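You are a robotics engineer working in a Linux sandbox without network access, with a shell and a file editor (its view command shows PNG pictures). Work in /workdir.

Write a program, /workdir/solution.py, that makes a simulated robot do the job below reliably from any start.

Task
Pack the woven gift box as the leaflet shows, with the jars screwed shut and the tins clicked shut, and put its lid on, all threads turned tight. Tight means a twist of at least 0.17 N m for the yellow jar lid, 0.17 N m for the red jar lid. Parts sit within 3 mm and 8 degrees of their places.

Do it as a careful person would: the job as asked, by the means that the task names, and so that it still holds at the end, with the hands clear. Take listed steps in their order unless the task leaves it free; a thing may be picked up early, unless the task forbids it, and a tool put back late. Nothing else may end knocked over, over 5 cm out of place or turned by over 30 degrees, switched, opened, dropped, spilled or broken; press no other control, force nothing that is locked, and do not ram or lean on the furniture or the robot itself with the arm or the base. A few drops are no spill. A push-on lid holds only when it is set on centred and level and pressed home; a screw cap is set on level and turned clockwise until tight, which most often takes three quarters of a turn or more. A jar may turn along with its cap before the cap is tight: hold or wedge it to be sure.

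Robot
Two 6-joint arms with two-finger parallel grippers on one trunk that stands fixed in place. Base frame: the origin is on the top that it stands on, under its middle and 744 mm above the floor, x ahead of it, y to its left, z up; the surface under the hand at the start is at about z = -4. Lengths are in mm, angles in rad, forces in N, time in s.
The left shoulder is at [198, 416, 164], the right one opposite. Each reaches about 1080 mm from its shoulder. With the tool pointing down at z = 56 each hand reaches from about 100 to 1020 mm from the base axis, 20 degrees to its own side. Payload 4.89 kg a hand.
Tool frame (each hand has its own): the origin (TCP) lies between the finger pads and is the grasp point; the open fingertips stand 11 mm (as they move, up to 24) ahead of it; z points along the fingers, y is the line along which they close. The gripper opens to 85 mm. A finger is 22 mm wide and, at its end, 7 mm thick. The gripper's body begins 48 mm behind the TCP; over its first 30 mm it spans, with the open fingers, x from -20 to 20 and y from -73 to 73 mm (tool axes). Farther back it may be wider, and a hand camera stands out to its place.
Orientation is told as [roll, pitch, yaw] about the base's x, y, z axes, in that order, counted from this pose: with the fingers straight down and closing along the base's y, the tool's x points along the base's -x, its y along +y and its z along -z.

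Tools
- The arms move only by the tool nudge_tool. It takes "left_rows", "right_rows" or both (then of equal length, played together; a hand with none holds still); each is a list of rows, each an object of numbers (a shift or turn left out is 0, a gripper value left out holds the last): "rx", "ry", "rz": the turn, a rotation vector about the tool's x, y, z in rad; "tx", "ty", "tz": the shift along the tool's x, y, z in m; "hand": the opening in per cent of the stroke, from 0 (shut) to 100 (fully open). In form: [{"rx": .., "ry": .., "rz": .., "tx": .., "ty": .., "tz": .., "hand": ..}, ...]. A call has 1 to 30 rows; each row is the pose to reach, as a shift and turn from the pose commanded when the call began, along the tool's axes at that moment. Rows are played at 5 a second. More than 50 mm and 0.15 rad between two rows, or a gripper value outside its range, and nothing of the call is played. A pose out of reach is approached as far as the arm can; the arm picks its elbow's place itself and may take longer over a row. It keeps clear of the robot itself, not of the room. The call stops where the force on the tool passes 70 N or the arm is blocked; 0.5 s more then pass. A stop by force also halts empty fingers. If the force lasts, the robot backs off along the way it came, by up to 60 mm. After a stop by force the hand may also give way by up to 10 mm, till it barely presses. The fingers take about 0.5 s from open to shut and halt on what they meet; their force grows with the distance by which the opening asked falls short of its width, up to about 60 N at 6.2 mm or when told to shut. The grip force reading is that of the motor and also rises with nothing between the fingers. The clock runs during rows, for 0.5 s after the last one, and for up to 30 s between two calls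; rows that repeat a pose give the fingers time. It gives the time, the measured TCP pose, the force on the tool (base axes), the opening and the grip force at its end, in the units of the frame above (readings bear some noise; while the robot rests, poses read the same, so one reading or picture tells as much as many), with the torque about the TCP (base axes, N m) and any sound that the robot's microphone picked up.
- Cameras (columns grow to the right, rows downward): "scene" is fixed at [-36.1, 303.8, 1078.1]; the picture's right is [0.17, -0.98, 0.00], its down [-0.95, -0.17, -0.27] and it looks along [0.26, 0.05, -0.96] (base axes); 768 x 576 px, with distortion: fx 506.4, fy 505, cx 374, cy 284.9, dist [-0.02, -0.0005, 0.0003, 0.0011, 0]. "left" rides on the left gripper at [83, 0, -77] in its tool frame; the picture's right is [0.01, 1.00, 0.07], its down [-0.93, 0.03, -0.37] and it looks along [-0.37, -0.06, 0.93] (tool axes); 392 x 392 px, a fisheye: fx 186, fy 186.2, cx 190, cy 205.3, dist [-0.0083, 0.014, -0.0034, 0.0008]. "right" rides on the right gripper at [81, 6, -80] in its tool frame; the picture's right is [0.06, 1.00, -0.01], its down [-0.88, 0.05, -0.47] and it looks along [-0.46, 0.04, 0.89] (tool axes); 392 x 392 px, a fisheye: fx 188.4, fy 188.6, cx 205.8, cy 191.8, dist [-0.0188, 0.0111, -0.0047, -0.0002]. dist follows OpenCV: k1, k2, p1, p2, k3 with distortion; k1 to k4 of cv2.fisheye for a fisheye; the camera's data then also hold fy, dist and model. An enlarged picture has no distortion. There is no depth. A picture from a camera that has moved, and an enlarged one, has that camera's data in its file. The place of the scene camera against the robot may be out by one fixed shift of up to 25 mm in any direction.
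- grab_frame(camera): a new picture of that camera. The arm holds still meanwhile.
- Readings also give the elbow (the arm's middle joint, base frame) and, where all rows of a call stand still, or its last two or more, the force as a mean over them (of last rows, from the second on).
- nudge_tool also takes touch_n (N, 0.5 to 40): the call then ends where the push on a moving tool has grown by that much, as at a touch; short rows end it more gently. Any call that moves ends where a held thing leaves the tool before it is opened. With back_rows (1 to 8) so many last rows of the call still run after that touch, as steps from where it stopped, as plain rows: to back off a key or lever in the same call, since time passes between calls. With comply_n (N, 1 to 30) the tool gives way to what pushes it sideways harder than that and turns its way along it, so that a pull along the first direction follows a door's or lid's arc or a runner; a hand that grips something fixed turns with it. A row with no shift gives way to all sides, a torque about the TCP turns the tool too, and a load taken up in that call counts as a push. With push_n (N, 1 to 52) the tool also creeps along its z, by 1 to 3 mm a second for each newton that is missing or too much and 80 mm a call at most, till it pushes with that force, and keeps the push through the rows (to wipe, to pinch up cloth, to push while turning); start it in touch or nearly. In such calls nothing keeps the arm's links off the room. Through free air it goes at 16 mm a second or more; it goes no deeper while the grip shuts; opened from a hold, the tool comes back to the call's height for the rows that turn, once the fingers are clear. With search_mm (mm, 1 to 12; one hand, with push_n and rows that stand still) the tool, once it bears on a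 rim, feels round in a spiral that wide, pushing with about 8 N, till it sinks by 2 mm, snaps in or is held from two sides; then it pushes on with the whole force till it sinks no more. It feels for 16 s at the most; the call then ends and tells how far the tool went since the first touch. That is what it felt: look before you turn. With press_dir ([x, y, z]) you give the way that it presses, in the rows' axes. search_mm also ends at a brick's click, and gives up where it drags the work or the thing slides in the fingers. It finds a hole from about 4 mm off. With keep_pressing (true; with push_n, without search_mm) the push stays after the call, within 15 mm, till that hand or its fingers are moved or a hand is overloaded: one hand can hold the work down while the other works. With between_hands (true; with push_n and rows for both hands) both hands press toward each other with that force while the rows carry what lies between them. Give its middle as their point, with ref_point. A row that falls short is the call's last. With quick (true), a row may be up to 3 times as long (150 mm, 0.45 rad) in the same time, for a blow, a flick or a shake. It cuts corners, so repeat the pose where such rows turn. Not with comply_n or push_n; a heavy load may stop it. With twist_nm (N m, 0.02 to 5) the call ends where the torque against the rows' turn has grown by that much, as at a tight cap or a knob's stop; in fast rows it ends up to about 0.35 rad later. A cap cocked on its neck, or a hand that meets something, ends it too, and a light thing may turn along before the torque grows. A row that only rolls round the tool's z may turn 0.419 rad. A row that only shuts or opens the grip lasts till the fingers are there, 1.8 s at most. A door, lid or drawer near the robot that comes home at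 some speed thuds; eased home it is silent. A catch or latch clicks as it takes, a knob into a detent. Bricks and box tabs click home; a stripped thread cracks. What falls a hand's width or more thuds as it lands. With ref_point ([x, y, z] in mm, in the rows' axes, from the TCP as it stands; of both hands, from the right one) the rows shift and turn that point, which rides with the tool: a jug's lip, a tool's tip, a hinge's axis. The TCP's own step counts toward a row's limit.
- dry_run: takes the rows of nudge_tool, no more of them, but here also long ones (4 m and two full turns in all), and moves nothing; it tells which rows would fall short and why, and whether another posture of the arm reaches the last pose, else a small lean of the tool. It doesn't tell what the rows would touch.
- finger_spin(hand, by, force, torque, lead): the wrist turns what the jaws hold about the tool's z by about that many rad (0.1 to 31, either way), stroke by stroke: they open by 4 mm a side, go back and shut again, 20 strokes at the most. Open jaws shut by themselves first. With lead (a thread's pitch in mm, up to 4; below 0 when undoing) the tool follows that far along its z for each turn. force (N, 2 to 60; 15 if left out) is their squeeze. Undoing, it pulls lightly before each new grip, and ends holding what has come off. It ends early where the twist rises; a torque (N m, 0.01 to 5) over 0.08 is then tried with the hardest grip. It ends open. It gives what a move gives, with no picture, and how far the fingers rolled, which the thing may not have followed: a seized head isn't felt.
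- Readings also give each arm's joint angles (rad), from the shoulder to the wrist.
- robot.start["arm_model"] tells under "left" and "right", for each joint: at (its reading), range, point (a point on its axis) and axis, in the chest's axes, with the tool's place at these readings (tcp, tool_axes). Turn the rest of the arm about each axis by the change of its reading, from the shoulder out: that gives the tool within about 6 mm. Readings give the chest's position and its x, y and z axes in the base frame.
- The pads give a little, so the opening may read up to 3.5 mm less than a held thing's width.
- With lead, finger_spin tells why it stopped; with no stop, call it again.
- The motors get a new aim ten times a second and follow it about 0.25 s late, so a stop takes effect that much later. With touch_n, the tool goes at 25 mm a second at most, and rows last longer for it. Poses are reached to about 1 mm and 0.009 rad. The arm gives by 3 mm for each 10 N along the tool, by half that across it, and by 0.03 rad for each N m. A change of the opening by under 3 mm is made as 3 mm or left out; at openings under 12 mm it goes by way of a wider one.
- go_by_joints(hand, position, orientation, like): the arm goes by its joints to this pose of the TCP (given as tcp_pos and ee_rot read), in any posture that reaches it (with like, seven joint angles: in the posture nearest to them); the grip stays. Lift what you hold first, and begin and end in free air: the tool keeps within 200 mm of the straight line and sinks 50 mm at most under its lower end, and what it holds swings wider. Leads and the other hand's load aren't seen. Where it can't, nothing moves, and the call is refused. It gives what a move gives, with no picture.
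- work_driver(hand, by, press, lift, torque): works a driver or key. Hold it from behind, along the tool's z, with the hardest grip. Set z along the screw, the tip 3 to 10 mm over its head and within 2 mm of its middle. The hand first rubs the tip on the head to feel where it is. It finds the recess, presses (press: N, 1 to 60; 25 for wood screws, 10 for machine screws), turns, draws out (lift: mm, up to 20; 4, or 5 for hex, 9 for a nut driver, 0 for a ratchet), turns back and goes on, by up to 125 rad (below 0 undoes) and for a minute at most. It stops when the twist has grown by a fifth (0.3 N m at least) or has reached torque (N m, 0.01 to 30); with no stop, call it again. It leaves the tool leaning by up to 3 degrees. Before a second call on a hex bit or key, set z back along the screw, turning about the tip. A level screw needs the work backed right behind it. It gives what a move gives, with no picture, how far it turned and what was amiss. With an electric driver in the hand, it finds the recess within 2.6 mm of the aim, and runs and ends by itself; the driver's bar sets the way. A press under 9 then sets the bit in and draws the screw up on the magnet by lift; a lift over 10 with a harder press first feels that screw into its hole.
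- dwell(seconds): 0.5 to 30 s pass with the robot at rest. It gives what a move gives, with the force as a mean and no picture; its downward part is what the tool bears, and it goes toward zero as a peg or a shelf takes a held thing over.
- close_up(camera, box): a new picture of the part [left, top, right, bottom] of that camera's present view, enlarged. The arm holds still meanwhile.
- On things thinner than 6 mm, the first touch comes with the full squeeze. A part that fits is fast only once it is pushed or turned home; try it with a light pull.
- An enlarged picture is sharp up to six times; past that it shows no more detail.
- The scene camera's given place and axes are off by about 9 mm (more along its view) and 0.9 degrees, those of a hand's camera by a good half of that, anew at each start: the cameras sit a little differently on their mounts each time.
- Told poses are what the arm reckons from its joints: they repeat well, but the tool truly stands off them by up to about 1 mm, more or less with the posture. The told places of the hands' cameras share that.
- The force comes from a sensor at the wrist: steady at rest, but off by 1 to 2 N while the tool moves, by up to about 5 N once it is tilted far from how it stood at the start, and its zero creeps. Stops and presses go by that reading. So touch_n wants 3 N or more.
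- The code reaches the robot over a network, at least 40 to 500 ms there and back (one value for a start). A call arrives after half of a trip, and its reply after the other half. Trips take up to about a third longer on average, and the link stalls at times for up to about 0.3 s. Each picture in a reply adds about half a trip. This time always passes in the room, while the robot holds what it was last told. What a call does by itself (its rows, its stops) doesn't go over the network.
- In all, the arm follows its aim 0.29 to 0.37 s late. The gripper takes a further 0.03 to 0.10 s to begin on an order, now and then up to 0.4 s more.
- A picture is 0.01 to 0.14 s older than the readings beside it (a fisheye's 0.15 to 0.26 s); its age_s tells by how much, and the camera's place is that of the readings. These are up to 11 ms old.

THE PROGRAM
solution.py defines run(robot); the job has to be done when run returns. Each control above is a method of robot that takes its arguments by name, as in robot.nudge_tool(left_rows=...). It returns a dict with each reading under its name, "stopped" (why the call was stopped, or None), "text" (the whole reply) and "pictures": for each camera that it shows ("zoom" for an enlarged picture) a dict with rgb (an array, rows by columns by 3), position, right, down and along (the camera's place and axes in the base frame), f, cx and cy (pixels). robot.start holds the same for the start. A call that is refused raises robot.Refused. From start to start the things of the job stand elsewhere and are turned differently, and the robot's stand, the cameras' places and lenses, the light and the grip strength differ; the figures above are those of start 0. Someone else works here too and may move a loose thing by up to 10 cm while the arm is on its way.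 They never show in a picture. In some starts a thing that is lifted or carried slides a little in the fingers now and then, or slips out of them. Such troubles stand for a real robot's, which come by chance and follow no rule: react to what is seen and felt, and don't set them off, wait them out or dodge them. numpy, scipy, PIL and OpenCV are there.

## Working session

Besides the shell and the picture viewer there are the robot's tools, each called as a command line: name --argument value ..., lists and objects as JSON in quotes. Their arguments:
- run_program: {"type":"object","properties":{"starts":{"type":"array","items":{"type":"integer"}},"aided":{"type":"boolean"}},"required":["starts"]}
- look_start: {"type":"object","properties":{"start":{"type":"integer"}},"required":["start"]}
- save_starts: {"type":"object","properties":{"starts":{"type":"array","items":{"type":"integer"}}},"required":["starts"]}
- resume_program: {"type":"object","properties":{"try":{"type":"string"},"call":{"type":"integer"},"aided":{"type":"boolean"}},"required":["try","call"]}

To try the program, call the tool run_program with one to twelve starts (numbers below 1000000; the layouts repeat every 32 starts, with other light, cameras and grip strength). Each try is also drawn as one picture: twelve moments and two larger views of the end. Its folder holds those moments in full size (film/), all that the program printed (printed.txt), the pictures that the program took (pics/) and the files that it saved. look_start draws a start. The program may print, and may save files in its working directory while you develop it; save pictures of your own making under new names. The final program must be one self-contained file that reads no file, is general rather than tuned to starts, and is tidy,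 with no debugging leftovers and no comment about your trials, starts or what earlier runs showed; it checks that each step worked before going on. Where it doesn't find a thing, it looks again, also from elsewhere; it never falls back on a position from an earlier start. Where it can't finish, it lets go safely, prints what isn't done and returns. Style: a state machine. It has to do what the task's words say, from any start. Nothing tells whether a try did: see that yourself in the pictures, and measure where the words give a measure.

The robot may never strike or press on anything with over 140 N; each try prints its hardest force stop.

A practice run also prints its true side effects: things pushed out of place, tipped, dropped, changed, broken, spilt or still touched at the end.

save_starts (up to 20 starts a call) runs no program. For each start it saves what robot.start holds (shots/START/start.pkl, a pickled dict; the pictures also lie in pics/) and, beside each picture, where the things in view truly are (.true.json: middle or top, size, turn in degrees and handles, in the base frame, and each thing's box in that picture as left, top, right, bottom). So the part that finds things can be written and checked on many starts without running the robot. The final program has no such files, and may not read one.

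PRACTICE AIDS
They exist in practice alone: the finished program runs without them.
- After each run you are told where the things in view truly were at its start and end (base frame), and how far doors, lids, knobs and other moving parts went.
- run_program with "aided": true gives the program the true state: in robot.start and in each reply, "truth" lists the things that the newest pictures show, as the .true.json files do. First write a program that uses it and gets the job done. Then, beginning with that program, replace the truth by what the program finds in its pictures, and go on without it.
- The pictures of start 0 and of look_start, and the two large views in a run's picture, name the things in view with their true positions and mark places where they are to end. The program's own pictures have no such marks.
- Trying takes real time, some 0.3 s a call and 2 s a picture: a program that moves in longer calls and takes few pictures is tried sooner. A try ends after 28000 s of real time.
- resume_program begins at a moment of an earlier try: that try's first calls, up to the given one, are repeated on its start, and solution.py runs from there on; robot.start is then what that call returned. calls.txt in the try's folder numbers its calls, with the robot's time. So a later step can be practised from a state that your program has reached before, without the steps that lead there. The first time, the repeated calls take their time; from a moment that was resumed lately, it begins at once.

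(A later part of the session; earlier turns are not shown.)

```bash
cd /workdir && cat dev/src/50_things.py dev/src/60_finder.py
```

```text
# ---------------------------------------------------------------- the things

class Tint(namedtuple("Tint", "hue vividness lightness")):
    """Ranges of colour, taken against the table's grey; the hue is in degrees."""

    def match(self, colours):
        hue = np.degrees(np.arctan2(colours[..., 2], colours[..., 1]))
        hue = wrap(hue - np.mean(self.hue), 360) + np.mean(self.hue)
        values = hue, norm(colours[..., 1:]), colours[..., 0]
        return np.exp(-sum(((value - np.clip(value, *limits)) / soft) ** 2
                           for value, limits, soft in zip(values, self, (8, 0.06, 0.12))))


WOOD = Tint((55, 82), (0.28, 0.8), (-0.9, 0.45))
PALE_WOOD = Tint((58, 85), (0.28, 0.7), (-0.15, 0.5))
DARK_WOOD = Tint((30, 75), (0.2, 0.6), (-0.9, -0.05))
PAPER = Tint((-180, 180), (0.0, 0.13), (0.25, 1.5))


@dataclass(frozen=True, eq=False)
class Shape:
    """A kind of thing at scale 1, with its origin in the middle of its foot."""
    half: tuple
    height: float
    period: float             # the turn after which it looks the same; 0 if it is round
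    top: tuple                # half sizes and height of the coloured patch seen from above
    edges: Edges
    mark: Edges = None        # where a second colour shows, such as a label's
    width: float = 0.0        # between the fingers
    depth: float = 0.0        # of the fingertips under its highest point
    squeeze: float = 0.0      # by which the opening asked falls short of its width
    hold_at: tuple = (0,)     # how far from its middle it may be taken, the best first

    def corners(self, margin=0.0):
        signs = np.array(list(itertools.product((-1, 1), (-1, 1), (0, 1))))
        return signs * [self.half[0] + margin, self.half[1] + margin, self.height]

    def balls(self):
        """Balls that cover it while it is carried."""
        radius = np.clip(0.45 * min(self.half), 5, 16)
        extents = np.maximum(np.r_[self.half, self.top[2] / 2] - 0.8 * radius, 0)
        axes = [np.linspace(-e, e, 1 + int(np.ceil(1.3 * e / radius))) for e in extents]
        return np.array(list(itertools.product(*axes, [radius]))) + [0, 0, self.top[2] / 2, 0]

    def turns(self):
        """The turns that leave it as it is."""
        return np.arange(0, 2 * np.pi - 0.01, self.period or np.pi / 12)

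    @property
    def margin(self):
        return min(0.3 * min(self.top[:2]) + 1, 10)

    def outline(self, margin):
        """Points that far outside the rim of the top patch, as many on each side."""
        half_x, half_y, z = self.top
        if not self.period:
            return ring(half_x + margin, z).points
        along = np.clip(0.06 * half_x / abs(margin), 1, 4) * margin
        return (sides(0, half_x + along, 0.6 * half_y, z, count=24)
                + sides(1, half_y + margin, 0.85 * half_x, z, count=24)).points


SIDE_ON = 1.8
FLOOR, RIM, LEDGE = 4.0, 50.0, 34.5
CELL = np.array([57.0, 28.4])


def divider(half, hold_at):
    edges = sides(1, 1.5, half - 4, 42, 1, count=24) + sides(0, half, 0.8, 41.5, count=6)
    return Shape((half, 1.5), 42, np.pi, (half, 1.5, 42), edges, None, 3, 16, 9, hold_at)


def cap(radius, top, below=None):
    edges = ring(radius, top - 1, slope=-0.2) + ring(radius, top - 15, slope=SIDE_ON)
    half = radius if below is None else below.half[0]
    return Shape((half, half), top, 0, (radius, radius, top), edges, None, 2 * radius, 10, 8)


BOX = Shape((94.1, 65.5), RIM, np.pi, (90, 62, 45), rectangle(83.7, 55.2, RIM, -1))
WOVEN_LID = Shape((94.6, 66), 84, np.pi, (93, 65, 62), rectangle(92.4, 64.2, 62),
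                  ring(6, 83, count=12), 25, 14, 25)
LONG_DIVIDER, SHORT_DIVIDER = divider(83, (0, 14, -14)), divider(54.5, (24, 35, 16))
DIVIDERS = (LONG_DIVIDER, SHORT_DIVIDER)
HOLDER = Shape((46, 46), 19, np.pi / 2, (48, 48, 22), rectangle(45, 45, 19))
JAR = Shape((22, 22), 72, 0, (20, 20, 58),
            ring(21, 55.5) + ring(22, 46, slope=SIDE_ON) + ring(22, 10, slope=SIDE_ON),
            ring(22, 43.7, slope=1.95) + ring(22, 12, slope=1.95), 34.6, 10.5, 4)
TIN = Shape((21, 21), 72, 0, (15, 15, 64),
            ring(17.9, 72, 1) + ring(17.1, 72, -1) + ring(21, 62.5, 1, -0.9, 24)
            + ring(21.1, 56.5, slope=SIDE_ON) + ring(21.1, 3, slope=SIDE_ON),
            ring(21, 52.7, slope=1.95) + ring(21, 6, slope=1.95), 37, 10.5, 4)
JAR_LID, TIN_LID = cap(20.5, 15), cap(21, 15)
SHUT_JAR, SHUT_TIN = cap(20.5, 76, JAR), cap(21, 76, TIN)
CARTON = Shape((20, 20), 75, np.pi / 2, (20, 20, 75),
               rectangle(20, 20, 75) + rectangle(20, 20, 0, slope=SIDE_ON), None, 40, 12, 2.2)
TALL_SHAPES, LIDS = (JAR, TIN, CARTON), (JAR_LID, TIN_LID, WOVEN_LID)

SHEET = Pose(np.array([-101.2, -21.7, 6.0]), turn([np.pi / 3, 0, 0]))
LEAFLET = Shape((49, 17), 75, 2 * np.pi, (49, 34, 43.5),
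                rectangle(49.2, 34.3, 0, -1).placed(SHEET @ Pose.upright([101.2, 43.3, 0]), 1)
                + rectangle(210, 149, 0, 1).placed(SHEET @ Pose.upright([0, 149, 0]), 1),
                (sides(0, 178, 30, 0) + sides(0, 25, 30, 0)).placed(SHEET @ Pose.upright([0, 45, 0]), 1))
DRAWN_CELLS = {       # where the picture of the filled box shows the top of what is in each cell
    (-1, -1): (29, 136, 0), (0, -1): (46, 139.5, 0), (1, -1): (63.5, 124.5, 0),
    (-1, 1): (37, 148, 0), (0, 1): (54.5, 152, 0), (1, 1): (72, 137, 0)}
INKS = {"yellow": Tint((60, 95), (0.25, 1.0), (-0.6, 0.0)),
        "red": Tint((5, 45), (0.18, 1.0), (-0.8, -0.1)),
        "green": Tint((125, 185), (0.12, 1.0), (-0.8, -0.1)),
        "blue": Tint((-145, -95), (0.15, 1.0), (-0.8, -0.1)),
        "purple": Tint((-75, -25), (0.2, 1.0), (-1.4, -0.3)),
        "white": Tint((-180, 180), (0.0, 0.12), (-0.4, 0.1))}


@dataclass(eq=False)
class Thing:
    name: str
    shape: Shape
    tint: Tint
    mark_tint: Tint = None
    pose: Pose = None
    scale: float = 1.0
    host: object = None       # what it goes into or onto
    seat: Pose = None         # its place there, at scale 1
    packed: bool = False
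    refuted: list = field(default_factory=list)      # places where a close look did not find it
    failed: list = field(default_factory=list)       # grasps that did not work out

    def points(self, local):
        return self.pose.to_base(np.asarray(local) * self.scale)

    @property
    def summit(self):
        corners = self.points(self.shape.corners())
        return at_height(corners.mean(0), corners[:, 2].max())

    @property
    def edges(self):
        return self.shape.edges

    @property
    def width(self):
        return self.shape.width * self.scale

    @property
    def place(self):
        """The pose in which it is to end."""
        return self.host.pose @ Pose(self.seat.pos * self.scale, self.seat.rot)

    @property
    def merged(self):
        """Whether it is a lid that has become part of its vessel."""
        return bool(self.host) and self.host.shape in (SHUT_JAR, SHUT_TIN)

    def misplacement(self):
        """How far it is from its place: sideways, upward and in yaw."""
        miss = self.pose.pos - self.place.pos
        yaw = self.shape.period and wrap(self.pose.bearing - self.place.bearing, self.shape.period)
        return norm(miss[:2]), miss[2], abs(yaw)

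    @property
    def near_place(self):
        return bool(self.host and self.pose and self.host.pose) and self.misplacement()[0] < 12

    def block(self, half_x, half_y, height):
        return Block.standing(self.pose.pos, self.pose.bearing, self.scale * half_x, self.scale * half_y,
                              self.pose.pos[2] + self.scale * height, not self.shape.period)

    @property
    def blocks(self):
        if self.shape is BOX:
            return [self.block(*BOX.half, LEDGE), self.block(88, 59.5, RIM)]
        if self.shape is WOVEN_LID:
            return [self.block(*WOVEN_LID.half, 62), self.block(13, 13, WOVEN_LID.height)]
        if self.shape is LEAFLET:
            stand = Pose(self.points(SHEET.to_base([0, 149, -100])), self.pose.rot @ SHEET.rot)
            return [Block(stand, self.scale * np.array([212, 152, 102]))]
        if self.pose.tips:
            half = self.scale * np.r_[self.shape.half, self.shape.height / 2]
            return [Block(self.pose.ahead(half[2]), half, not self.shape.period)]
        return [self.block(*self.shape.half, self.shape.height)]


def all_things():
    return {thing.name: thing for thing in (
        Thing("woven lid", WOVEN_LID, WOOD, DARK_WOOD),
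        Thing("box", BOX, WOOD),
        Thing("leaflet", LEAFLET, WOOD, PAPER),
        Thing("yellow jar", JAR, Tint((60, 78), (0.64, 1.5), (-0.35, 0.15)),
              Tint((62, 90), (0.45, 1.5), (-0.8, 0.1))),
        Thing("red jar", JAR, Tint((60, 78), (0.36, 0.58), (-0.08, 0.3)),
              Tint((5, 45), (0.3, 1.3), (-1.2, -0.1))),
        Thing("green tin", TIN, Tint((60, 80), (0.27, 0.55), (-0.4, 0.15)),
              Tint((125, 185), (0.15, 0.7), (-1.2, -0.1))),
        Thing("blue tin", TIN, Tint((45, 68), (0.27, 0.55), (-0.5, 0.1)),
              Tint((-135, -100), (0.16, 0.9), (-1.2, -0.1))),
        Thing("yellow lid", JAR_LID, Tint((68, 88), (0.58, 1.8), (-0.3, 0.4))),
        Thing("red lid", JAR_LID, Tint((8, 47), (0.48, 1.2), (-0.6, 0.1))),
        Thing("green lid", TIN_LID, Tint((142, 175), (0.24, 0.7), (-0.65, 0.1))),
        Thing("blue lid", TIN_LID, Tint((-130, -106), (0.34, 0.9), (-0.55, 0.2))),
        Thing("purple carton", CARTON, Tint((-66, -34), (0.26, 0.6), (-0.45, 0.15))),
        Thing("white carton", CARTON, PAPER),
        Thing("divider holder", HOLDER, DARK_WOOD),
        Thing("long divider", LONG_DIVIDER, PALE_WOOD),
        Thing("first short divider", SHORT_DIVIDER, PALE_WOOD),
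        Thing("second short divider", SHORT_DIVIDER, PALE_WOOD))}


# ---------------------------------------------------------------- finding things in pictures

WORK_AREA = np.array([[-110.0, -450.0], [700.0, 980.0]])


def colours(pictures, points, facing=None):
    """For each picture the shades at these points, masked where it does not show them well."""
    found = []
    for picture in pictures:
        pixels, sight = picture.project(points), unit(picture.pose.pos - points)
        shown = picture.shows(pixels) & (sight[..., 2] > 0.5)
        if facing is not None:
            shown &= (sight * facing).sum(-1) > 0
        found.append(np.ma.array(picture.pick(picture.shades, pixels) - picture.cast,
                                 mask=np.repeat(~shown[..., None], 3, -1)))
    return np.ma.stack(found)


def grid(area, step, z):
    xs, ys = (np.arange(low, high, step) for low, high in np.transpose(area))
    return np.stack(np.meshgrid(xs, ys, [z], indexing="ij"), -1)[:, :, 0]


class Ground:
    """The shades all over the table, by which each picture's colour cast is taken out."""

    STEP = 8.0

    def __init__(self, pictures, z):
        self.points = grid(WORK_AREA, self.STEP, z)
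        seen = colours(pictures, self.points)
        casts = np.zeros((len(pictures), 1, 1, 3))
        for _ in range(4):
            self.shades = np.ma.median(seen - casts, 0)
            casts = np.ma.median(seen - self.shades, (1, 2), keepdims=True).filled(0)
        ahead = norm(self.points[..., :2] - [280, 150]) < 280
        samples = self.shades[ahead].compressed().reshape(-1, 3)
        grey = np.median(samples, 0)
        for _ in range(8):
            grey = np.average(samples, 0, np.exp(-norm((samples - grey) / [0.3, 0.05, 0.05]) ** 2))
        self.shades -= grey
        for picture in pictures:
            self.balance(picture)

    @cached_property
    def bare(self):
        """Where nothing but the table's grey was seen."""
        return norm(self.shades.filled(9) / [0.5, 0.12, 0.12]) < 1

    def balance(self, picture):
        change = (colours([picture], self.points)[0] - self.shades)[self.bare]
        picture.cast = picture.cast + np.ma.median(change, 0).filled(0)
        return picture


def likeness(pictures, thing):
    """How well the colours at the thing's pose suit it, from 0 to 1."""
    shape = thing.shape
    inside = thing.points(shape.outline(-shape.margin))
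    seen = colours(pictures, inside).compressed().reshape(-1, 3)
    score = thing.tint.match(seen).sum() / (len(seen) + 1)
    if shape.mark is not None:
        mark = shape.mark.placed(thing.pose, thing.scale)
        seen = colours(pictures, mark.points, mark.facing).compressed().reshape(-1, 3)
        score *= min(1.0, 3 * (thing.mark_tint.match(seen).sum() + 0.5) / (len(seen) + 3))
    return score


def patches(pictures, thing, area, step, foot):
    """Poses at which a patch of the thing's colour and outline stands out, the clearest first."""
    shape, half = thing.shape, np.array(thing.shape.top[:2])
    points = grid(area, step, foot + shape.top[2] * thing.scale)
    seen = colours(pictures, points)
    shown = ~seen.mask[..., 0]
    share = ((thing.tint.match(seen.data) * shown).sum(0) / (shown.sum(0) + 0.3)).astype(np.float32)
    margin = shape.margin
    yaws = np.arange(0, min(shape.period, np.pi) or 1e-9, 1.5 * margin / half.max())
    reach = int((norm(half) + 4 * margin) * thing.scale / step) + 2
    scores = []
    for yaw in yaws:
        kernel = np.zeros((2 * reach + 1,) * 2, np.float32)
        for side, weight in ((-margin, 1.0), (1.5 * margin, -0.7)):
            cells = np.rint(shape.outline(side) @ turn(UP * yaw).T * thing.scale / step).astype(int)
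            np.add.at(kernel, (cells[:, 0] + reach, cells[:, 1] + reach), weight / len(cells))
        scores.append(cv2.filter2D(share, -1, kernel, borderType=cv2.BORDER_CONSTANT))
    best, yaw = np.max(scores, 0), yaws[np.argmax(scores, 0)] - np.pi
    peaks = (best == ndimage.maximum_filter(best, int((half.min() + 20) / step))) & (best > 0.2)
    order = np.argsort(-best[peaks])
    return [(score, Pose.upright(at_height(point, foot), yaw))
            for score, point, yaw in zip(best[peaks][order], points[peaks][order], yaw[peaks][order])]


def sightings(pictures, thing, others, area, step, foot, unsure=0.0):
    """Places where the thing may stand, clear of the others, with their scores; the best first."""
    found = []
    size = norm(thing.shape.edges.points[:, :2]).max()
    free = freedoms((step, step, 2), (0, 0, 0.1 * bool(thing.shape.period)), unsure)
    for score, pose in patches(pictures, thing, area, step, foot):
        middle = np.r_[pose.pos + 12 * UP, 0.6 * min(thing.shape.half)]
        if any(other.blocks[0].gaps(middle) < 0 for other in others):
            continue
        near = sorted((p for p in pictures if p.shows(p.project(pose.pos[None] + 30 * UP))[0]),
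                      key=lambda p: norm(p.pose.pos - pose.pos))[:6] or pictures
        reaches = np.geomspace(step + (0.02 + unsure) * size, 0.6 * step, 4)
        fit = fit_edges(near, thing.shape.edges, pose, thing.scale, free, reaches, 0.15 + 0.15 * step)
        guess = replace(thing, pose=fit.pose, scale=fit.scale)
        found.append((np.sqrt(score * likeness(near, guess)) * fit.support, guess))
        if len(found) == 8:
            break
    return sorted(found, key=lambda item: -item[0])
```

```bash
cd /workdir && cat dev/src/70_bench.py dev/src/80_grasps.py
```

```text
# ---------------------------------------------------------------- keeping track of the table

SURVEY = {       # x, y, z, yaw and lean of the tool; together the pictures cover the work area
    "right": [(450, -250, 280, 0.0, 0), (370, -300, 280, -1.6, 0.2), (230, -130, 260, 3.1, 0),
              (420, -80, 260, 1.6, 0.2), (380, 260, 260, 1.5, 0), (170, 190, 260, 2.4, 0.15),
              (110, 170, 260, 1.7, 0.1), (330, 40, 260, 3.1, -0.25)],
    "left": [(20, 790, 280, -2.4, 0.1), (180, 800, 280, 3.0, 0.2), (400, 760, 280, 1.5, 0),
             (430, 520, 300, 0.3, 0), (410, 560, 260, 3.0, 0.2), (400, 330, 260, 2.0, 0),
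             (440, 300, 260, 0.2, -0.1), (420, 60, 260, -1.2, 0.2), (200, 130, 260, -2.8, 0),
             (330, 60, 260, 0, 0.2)]}
SWEEP = [(-2.5, 0, 0), (-1.9, 0.3, 20), (-1.25, 0, 40), (-0.6, -0.3, 30), (0, 0, 0),
         (0.6, 0.3, 0), (1.25, 0, 40), (1.9, -0.3, 30), (2.5, 0, 0)]       # yaw, lean and rise
UNSEEN_ROOM = [Block.standing([0, 0], 0, 3000, 3000, 90), Block.standing([1600, 0], 0, 1000, 3000, 900)]
LEAST_SCORE, LEAST_SUPPORT = 0.11, 0.42


class Bench:
    """What is known of the things on the table, and the ways of looking at them."""

    def __init__(self, rig):
        self.rig = rig
        self.cameras = {arm: Camera(rig, arm) for arm in rig.arms}
        self.things = all_things()
        self.box, self.leaflet = self.things["box"], self.things["leaflet"]
        self.holder = self.things["divider holder"]
        self.dividers = [thing for thing in self.things.values() if thing.shape in DIVIDERS]
        self.table = -4.0
        self.ground = None
        self.held = None
        self.measured_by = None       # the arm that last measured the box
        self.overview = {}
        self.calibrated = []
        rig.obstacles = self.obstacles

    def standing(self, ignore=()):
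        return [thing for thing in self.things.values()
                if thing.pose and thing is not self.held and thing not in ignore and not thing.merged]

    def contents(self):
        return [thing for thing in self.standing() if thing.near_place]

    def packing(self):
        return [self.box] + self.contents()

    def obstacles(self, ignore):
        if not self.leaflet.pose:
            return UNSEEN_ROOM
        sheet = self.leaflet.pose
        wall = Block.standing(self.leaflet.points([0, 170, 0]) + 500 * sheet.rot[:, 1], sheet.bearing,
                              3000, 500, 900)
        return ([Block.standing([0, 0], 0, 3000, 3000, self.table), wall]
                + [block for thing in self.standing(ignore) for block in thing.blocks])

    def note(self, thing, pose):
        """Takes down a new pose; what is in the box moves with it."""
        if thing is self.box and thing.pose:
            for content in self.contents():
                content.pose = pose @ thing.pose.inverse() @ content.pose
        thing.pose = pose

    def go(self, arm, goal, **how):
        """Travels low with a load or over a short way, else high over whatever else stands about."""
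        far = self.held is None and norm((goal.pos - arm.aim.pos)[:2]) > 300
        self.rig.travel(arm, goal, CRUISE if far else 0.0, **how)

    def park(self, arm):
        parks = [park for park in self.rig.parks(arm) if abs(park.pos[1]) > 450]
        self.rig.travel(arm, parks[0], CRUISE)

    def view(self, arm, subject, place, yaw, **how):
        self.go(arm, self.cameras[arm].viewpoint(subject, place, yaw), rest=3, **how)

    def photo(self, arm, thing, margin=14.0):
        return self.cameras[arm].zoom(thing.points(thing.shape.corners(margin)), thing is self.held)

    # -- finding

    def survey(self, rise=0.0):
        """Pictures of the whole work area, from both hands."""
        for arm in reversed(self.rig.arms):
            camera, pictures = self.cameras[arm], []
            for x, y, z, yaw, lean in SURVEY[arm.side]:
                try:
                    self.rig.travel(arm, Pose.down([x, y, z + rise], yaw + rise / 60, lean), CRUISE, rest=3)
                except Slipped:
                    raise
                except Setback:
                    continue
                pictures.append(camera.frame())
            self.overview[arm] = pictures
            if arm not in self.calibrated:
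                calibrate(camera, pictures)
        pictures = sum(self.overview.values(), [])
        self.ground = Ground(pictures, self.table)
        return pictures

    def look_round(self, arm, centre, height, radius, count, field=None):
        """Pictures from all round a spot, enlarged to this half width if one is given."""
        pictures, camera, yaw = [], self.cameras[arm], arm.pose.yaw
        for angle in yaw + np.arange(count) * 2 * np.pi / count:
            self.view(arm, centre, at_height(centre, height) + radius * heading(angle), yaw)
            if field:
                picture = camera.zoom(at_height(centre, self.table + 40) + ring(field, 0).points)
            else:
                picture = camera.frame()
            pictures.append(self.ground.balance(picture))
        return pictures

    def candidates(self, pictures, thing, area):
        """Where these pictures may show the thing, with scores; the best first."""
        if thing in self.dividers:
            others = self.standing([thing, self.holder])
            found = sum((sightings(pictures, thing, others, area, 1.0, self.table + foot)
                         for foot in (0, 4.5)), [])
        else:
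            inside = self.contents() if thing is self.box else [self.box] + self.dividers
            others = self.standing([thing] + (inside if thing is self.box or thing.shape.half[0] < 30 else []))
            unsure = 0.05 if thing is self.leaflet or not self.calibrated else 0.0
            found = sightings(pictures, thing, others, area, 4.0, self.table, unsure)
        found = [(score * 0.5 ** sum(norm((guess.pose.pos - spot)[:2]) < 10 for spot in thing.refuted), guess)
                 for score, guess in found]
        return sorted((item for item in found if item[0] > LEAST_SCORE), key=lambda item: -item[0])

    def find(self, pictures, thing, area=WORK_AREA):
        found = self.candidates(pictures, thing, area)
        if thing is self.holder:
            found.sort(key=lambda item: norm(item[1].pose.pos - self.box.pose.pos) / 1500 - item[0])
        if found:
            self.note(thing, found[0][1].pose)
            thing.scale = found[0][1].scale
        return bool(found)

    def find_dividers(self, arm, centre):
        """Looks closely round a spot for the dividers that are not yet in the box."""
        pictures = self.look_round(arm, centre, self.table + 290, 45, 3, field=170)
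        area = centre[:2] + np.array([[-190], [190]])
        loose = [thing for thing in self.dividers if not thing.packed and thing is not self.held]
        for thing in loose:
            thing.pose = None
        for thing in loose:
            self.find(pictures, thing, area)

    def search(self, arm, thing, attempt):
        """Looks for a thing round where it was last seen; on later attempts all over the table."""
        last = (thing.pose or self.holder.pose).pos
        if attempt > 1:
            pictures = self.survey(20.0 * (attempt % 3))
            if thing not in self.dividers:
                return self.find(pictures, thing)
            self.find(pictures, self.holder)
            last = self.holder.pose.pos
        if thing in self.dividers:
            self.find_dividers(arm, last + 50 * min(attempt, 2) * heading(2.4 * attempt))
            return bool(thing.pose)
        pictures = self.look_round(arm, last, self.table + 280 + 50 * attempt, 80 + 30 * attempt, 5)
        return self.find(pictures, thing, last[:2] + (240 + 100 * attempt) * np.array([[-1], [1]]))

    # -- measuring

    def sweep(self, arm):
        """Calibrates a camera by turning it over the box; the first time also sizes the box."""
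        def poses(spot):
            facing = arm.mirror * arm.polar(Pose.down(spot, 0))[0]
            wanted = [Pose.down(spot + rise * UP, facing + yaw, lean) for yaw, lean, rise in SWEEP]
            return [pose for pose, gap in zip(wanted, self.rig.own_gaps(arm, wanted)) if gap > 20]

        camera, box, frames, zooms = self.cameras[arm], self.box, [], []
        shifts = sorted(lattice(np.array([100, 0, 0]), np.array([0, 100, 0]), 50), key=norm)
        for pose in max((poses(box.pose.pos + shift + 155 * UP) for shift in shifts), key=len):
            self.go(arm, pose, rest=3)
            frames.append(camera.frame())
            zooms.append(self.photo(arm, box, 25))
        calibrate(camera, self.overview[arm] + frames + zooms)
        fit = fit_edges(zooms, BOX.edges, box.pose, box.scale,
                        freedoms((2, 2, 2), (0, 0, 0.02), 0 if self.calibrated else 0.02),
                        (2.5, 1.5, 0.8, 0.6), screens=self.screens(box))
        if fit.weakest < LEAST_SUPPORT:
            raise Missing(box)
        self.note(box, fit.pose)
        if not self.calibrated:
            self.table = fit.pose.pos[2]
            for thing in self.things.values():
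                if thing is not self.leaflet:
                    thing.scale, thing.pose = fit.scale, thing.pose and thing.pose.at_height(self.table)
        self.calibrated.append(arm)

    def screens(self, thing):
        """The blocks that may hide parts of a thing."""
        through = [thing, self.leaflet] + ([self.box] + self.dividers if thing in self.dividers else [])
        return [block for other in self.standing(through) if norm(other.pose.pos - thing.pose.pos) < 220
                for block in other.blocks]

    def measure(self, pictures, thing, doubt=10.0):
        """Takes a thing's pose from close pictures; it has to be within doubt of the last one."""
        shape, screens = thing.shape, self.screens(thing)
        spins = np.arange(-4, 5) / shape.half[0] if shape.period else [0.0]
        shifts = lattice(doubt * thing.pose.rot[:, 0], doubt * thing.pose.rot[:, 1], 0.6)
        pose = search_edges(pictures, shape.edges, thing.pose, thing.scale, shifts,
                            [spin * UP for spin in spins], 0.5, screens)
        fit = fit_edges(pictures, shape.edges, pose, thing.scale,
                        freedoms((2, 2, 0.3 * (len(pictures) > 1)), (0, 0, 0.03 * bool(shape.period))),
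                        (1.0, 0.7, 0.6), screens=screens)
        if min(fit.support, fit.weakest + 0.1) < LEAST_SUPPORT:
            raise Missing(thing)
        on_table = abs(fit.pose.pos[2] - self.table) < 2.5 and thing is not self.box and not thing.near_place
        self.note(thing, fit.pose.at_height(self.table) if on_table and thing not in self.dividers else fit.pose)
        thing.refuted.clear()

    def inspect(self, arm, things, yaw, height, beyond=0.0):
        """Measures things from two sides, with the camera this high and this far past them."""
        subject = np.mean([thing.summit for thing in things], 0)
        pictures = {thing: [] for thing in things}
        for side in (-1, 1):
            place = at_height(subject, height) + beyond * heading(yaw)
            self.view(arm, subject, place + 38 * side * heading(yaw + np.pi / 2), yaw)
            for thing in things:
                pictures[thing].append(self.photo(arm, thing))
        for thing in things:
            self.measure(pictures[thing], thing)
        if self.box in things:
            self.measured_by = arm

    # -- the leaflet

    def read_leaflet(self, arm):
        """The colour that the leaflet's picture of the filled box shows in each cell."""
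        leaflet, camera = self.leaflet, self.cameras[arm]
        spots = np.array(list(DRAWN_CELLS.values()), float)

        def on_sheet(points):
            return leaflet.points(SHEET.to_base(points))

        self.view(arm, on_sheet(spots.mean(0)), on_sheet([40, 250, 250]), leaflet.pose.bearing + np.pi / 2)
        fit = fit_edges([camera.frame()], LEAFLET.edges, leaflet.pose, leaflet.scale,
                        freedoms((5, 5, 2), (0, 0, 0.02)), (10, 5, 3), 0.8)
        if fit.support < LEAST_SUPPORT:
            raise Missing(leaflet)
        leaflet.pose = fit.pose
        picture = camera.zoom(on_sheet(spots.mean(0) + ring(55, 0).points))

        def shades(points):
            return picture.pick(picture.shades, picture.project(on_sheet(points)))

        paper = np.median(shades(spots.mean(0) + ring(42, 0).points), 0)
        shifts = lattice(np.array([5, 0, 0]), np.array([0, 5, 0]), 1.0)
        dots = shifts[:, None, None] + spots[:, None] + ring(2.5, 0, count=10).points
        suits = np.stack([tint.match(shades(dots) - paper).mean(-1) for tint in INKS.values()], -1)
        suit = max(suits, key=lambda table: table[linear_sum_assignment(-table)].sum())
        cells, inks = linear_sum_assignment(-suit)
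        if np.sort(suit[cells, inks])[1] < 0.4:
            raise Setback("the leaflet could not be read")
        return {list(INKS)[ink]: list(DRAWN_CELLS)[cell] for cell, ink in zip(cells, inks)}


# ---------------------------------------------------------------- choosing how to take and set down

RELEASE_GAP = 4.5
WAIST = 40.0                  # the height at which a leaning hand takes a tall thing
RELAY_COST = 2.0              # of first bringing a thing within easier reach


class Grasp(namedtuple("Grasp", "arm local width depth gap")):
    """A way to take a thing.

    local is the tool's pose against it; the fingers reach over it by depth and open wider by gap.
    """

    def tool(self, pose):
        """The tool's pose that holds the thing in this pose."""
        return pose @ self.local

    def before(self, pose):
        """The pose from which the fingers go round the thing."""
        return self.tool(pose).ahead(-self.depth - 25)


def by_the_top(arm, thing, leans=(0.0,)):
    """Grasps at a thing's upper end, with their costs."""
    shape = thing.shape
    yaws = shape.turns() + (np.pi / 2 if shape is WOVEN_LID else 0)
    depths = (shape.depth, 0.75 * shape.depth, 6.0)
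    for yaw, lean, along, depth in itertools.product(yaws, leans, shape.hold_at, depths):
        corner = 11 * lean        # a leaning finger meets the thing nearer to its lower corner
        z = max(shape.height * thing.scale - depth, 3 + (11 - abs(corner)) * abs(np.sin(lean)))
        local = (Pose.down(z * UP + along * heading(yaw), yaw, lean)
                 @ Pose.upright([-corner, 0, -tip_ahead(thing.width)]))
        yield (0.1 * shape.hold_at.index(along) + 3 * (1 - depth / shape.depth),
               Grasp(arm, local, thing.width, depth, 0))


def by_the_waist(arm, thing, leans):
    """Leaning grasps round a tall thing's body, with their costs."""
    width = 2 * thing.shape.half[0] * thing.scale
    for yaw, lean in itertools.product(thing.shape.turns(), leans):
        local = Pose.down(WAIST * thing.scale * UP, yaw, lean).ahead(9 - tip_ahead(width))
        yield 0.0, Grasp(arm, local, width, 48, 0)


def leaning(arm, thing):
    """Grasps that reach further than upright ones, or that can tip a fallen thing up."""
    shape, tips = thing.shape, thing.pose.tips
    leans = np.outer((0.62, 0.79, 0.95) if tips else (0.25, 0.5, 0.75), (1, -1)).ravel()
    for cost, grasp in (by_the_waist if shape in TALL_SHAPES else by_the_top)(arm, thing, leans):
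        if tips == 2:
            grasp = grasp._replace(local=Pose.tipped(shape.height * thing.scale * UP, 0, 2) @ grasp.local)
        tool = grasp.tool(thing.pose)
        if tool.rot[2, 2] < 0 and abs(tool.rot[2, 1]) < 0.6:
            yield cost + 1.5 * max(grasp.local.lean, tool.lean) + abs(tool.rot[2, 1]), grasp


def easiest_grasp(bench, thing, options):
    """Of these grasps of one arm, the easiest where the thing is, and its cost."""
    rig, pose, box = bench.rig, thing.pose, bench.box
    own_costs, options = zip(*options)
    arm = options[0].arm
    tools = [grasp.tool(pose) for grasp in options]
    raised = [tool.shifted(100 * UP) for tool in tools]
    outward = (pose.pos - box.pose.pos) / max(norm(pose.pos - box.pose.pos), 300)
    own_costs = [cost - 0.05 * outward @ tool.rot[:, 0]
                 + sum(0.3 + (old.apart(tool) < 30) for old_arm, old in thing.failed if old_arm is arm)
                 for cost, tool in zip(own_costs, tools)]
    slotted = thing.near_place and thing.shape in DIVIDERS
    found = []
    for gap, gap_cost in ((18, 0.0), (10, 0.25), (5, 0.7)):
        how = dict(opening=options[0].width + gap, ignore=[box] + bench.dividers if slotted else [thing])
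        costs = (rig.strain(arm, tools, least=-1, **how) + 0.5 * rig.strain(arm, raised, **how)
                 + 0.5 * rig.strain(arm, [grasp.before(pose) for grasp in options], **how))
        found += [(cost + gap_cost, i, gap) for i, cost in enumerate(costs + own_costs)]
    for cost, i, gap in sorted(found)[:80]:
        if np.isfinite(cost) and rig.can_make_way(arm, [tools[i], raised[i]]):
            return cost, options[i]._replace(gap=gap)
    return np.inf, None


def easiest_turn(bench, grasp, thing, place):
    """Of the poses that put the thing at this place, the easiest for the hand, and its cost."""
    rig, arm = bench.rig, grasp.arm
    options = [place.turned(angle) for angle in thing.shape.turns()]
    tools = [grasp.tool(pose) for pose in options]
    ignore = [thing, thing.host] + (bench.dividers if thing.shape in DIVIDERS else [])
    how = dict(opening=grasp.width + RELEASE_GAP, load=NO_LOAD, ignore=ignore)
    costs = (rig.strain(arm, tools, least=-5, **how)
             + 0.5 * rig.strain(arm, [tool.shifted(90 * UP) for tool in tools], **how)
             + [0.02 * abs(arm.polar(tool)[3] - arm.polar(arm.pose)[3]) for tool in tools])
    return costs.min(), options[costs.argmin()]


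def choose_grasp(bench, thing, at_work):
    """How to take the thing, and whether it first has to be stood up or brought nearer."""
    def packing_cost(grasp):
        return (easiest_turn(bench, grasp, thing, thing.place)[0] + (grasp.arm not in bench.calibrated)
                + (2.0 if thing.near_place else 0.2) * (grasp.arm is not at_work))

    arms, options = bench.rig.arms, [(np.inf, None, False)]
    relay = RELAY_COST + min(packing_cost(next(by_the_top(arm, thing))[1]) for arm in arms)
    if thing.shape in DIVIDERS or thing.near_place:
        relay = np.inf
    for arm in [] if thing.pose.tips else arms:
        cost, grasp = easiest_grasp(bench, thing, by_the_top(arm, thing))
        if grasp:
            options += [(cost + packing_cost(grasp), grasp, False), (cost + relay, grasp, True)]
    if all(cost > relay for cost, _, _ in options):
        for arm in arms:
            cost, grasp = easiest_grasp(bench, thing, leaning(arm, thing))
            options.append((cost + relay, grasp, True))
    _, grasp, aside = min(options, key=lambda option: option[0])
    if not grasp:
        raise Missing(thing, "cannot be taken where it seems to be")
    return grasp, aside


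def free_spots(bench, thing):
    """Spots of bare table among the job's things with room for this one; nearest the box first."""
    ground, radius = bench.ground, norm(thing.shape.half) * thing.scale
    room = ndimage.distance_transform_edt(ndimage.median_filter(ground.bare, 3)) * ground.STEP
    spots = ground.points[::3, ::3][room[::3, ::3] > radius + 15] * [1, 1, 0] + bench.table * UP
    balls = np.c_[spots + 10 * UP, np.full(len(spots), radius + 35)]
    clear = np.all([block.gaps(balls) > 0 for block in bench.obstacles([thing])[1:]], 0)
    return sorted(spots[clear], key=lambda spot: norm(spot - bench.box.pose.pos))[:150]


def resting_place(bench, grasp, thing, origin):
    """A pose on the table that this grasp can put the thing in, from where it is easily taken.

    What was upside down gets only as far as onto its side.
    """
    rig, best, stance = bench.rig, (np.inf, None), Pose.upright([0, 0, 0])
    if origin.tips == 2:
        hinge = unit(np.cross(UP, grasp.tool(origin).rot[:, 2]))
        stance = Pose(thing.shape.half[0] * thing.scale * UP, turn(hinge * np.pi / 2) @ origin.rot)
    upright = next(by_the_top(bench.calibrated[0], thing))[1]
    how = dict(opening=grasp.width + RELEASE_GAP, load=NO_LOAD, ignore=[thing])
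    for spot in free_spots(bench, thing):
        detour = norm(spot - bench.box.pose.pos) / 500
        if detour + 0.2 > best[0]:
            break
        poses = [Pose.upright(spot, yaw) @ stance for yaw in np.arange(12) * np.pi / 6]
        tools = [grasp.tool(pose) for pose in poses]
        costs = (detour + rig.strain(grasp.arm, tools, least=-1, **how)
                 + rig.strain(grasp.arm, [grasp.before(pose).shifted(30 * UP) for pose in poses], **how)
                 + 0.5 * rig.strain(upright.arm, [upright.tool(pose) for pose in poses], **how).min())
        if costs.min() < best[0] and rig.can_make_way(grasp.arm, [tools[costs.argmin()]]):
            best = (costs.min(), poses[costs.argmin()])
    if best[1] is None:
        raise Setback(f"there is no free spot for the {thing.name}")
    return best[1]
```

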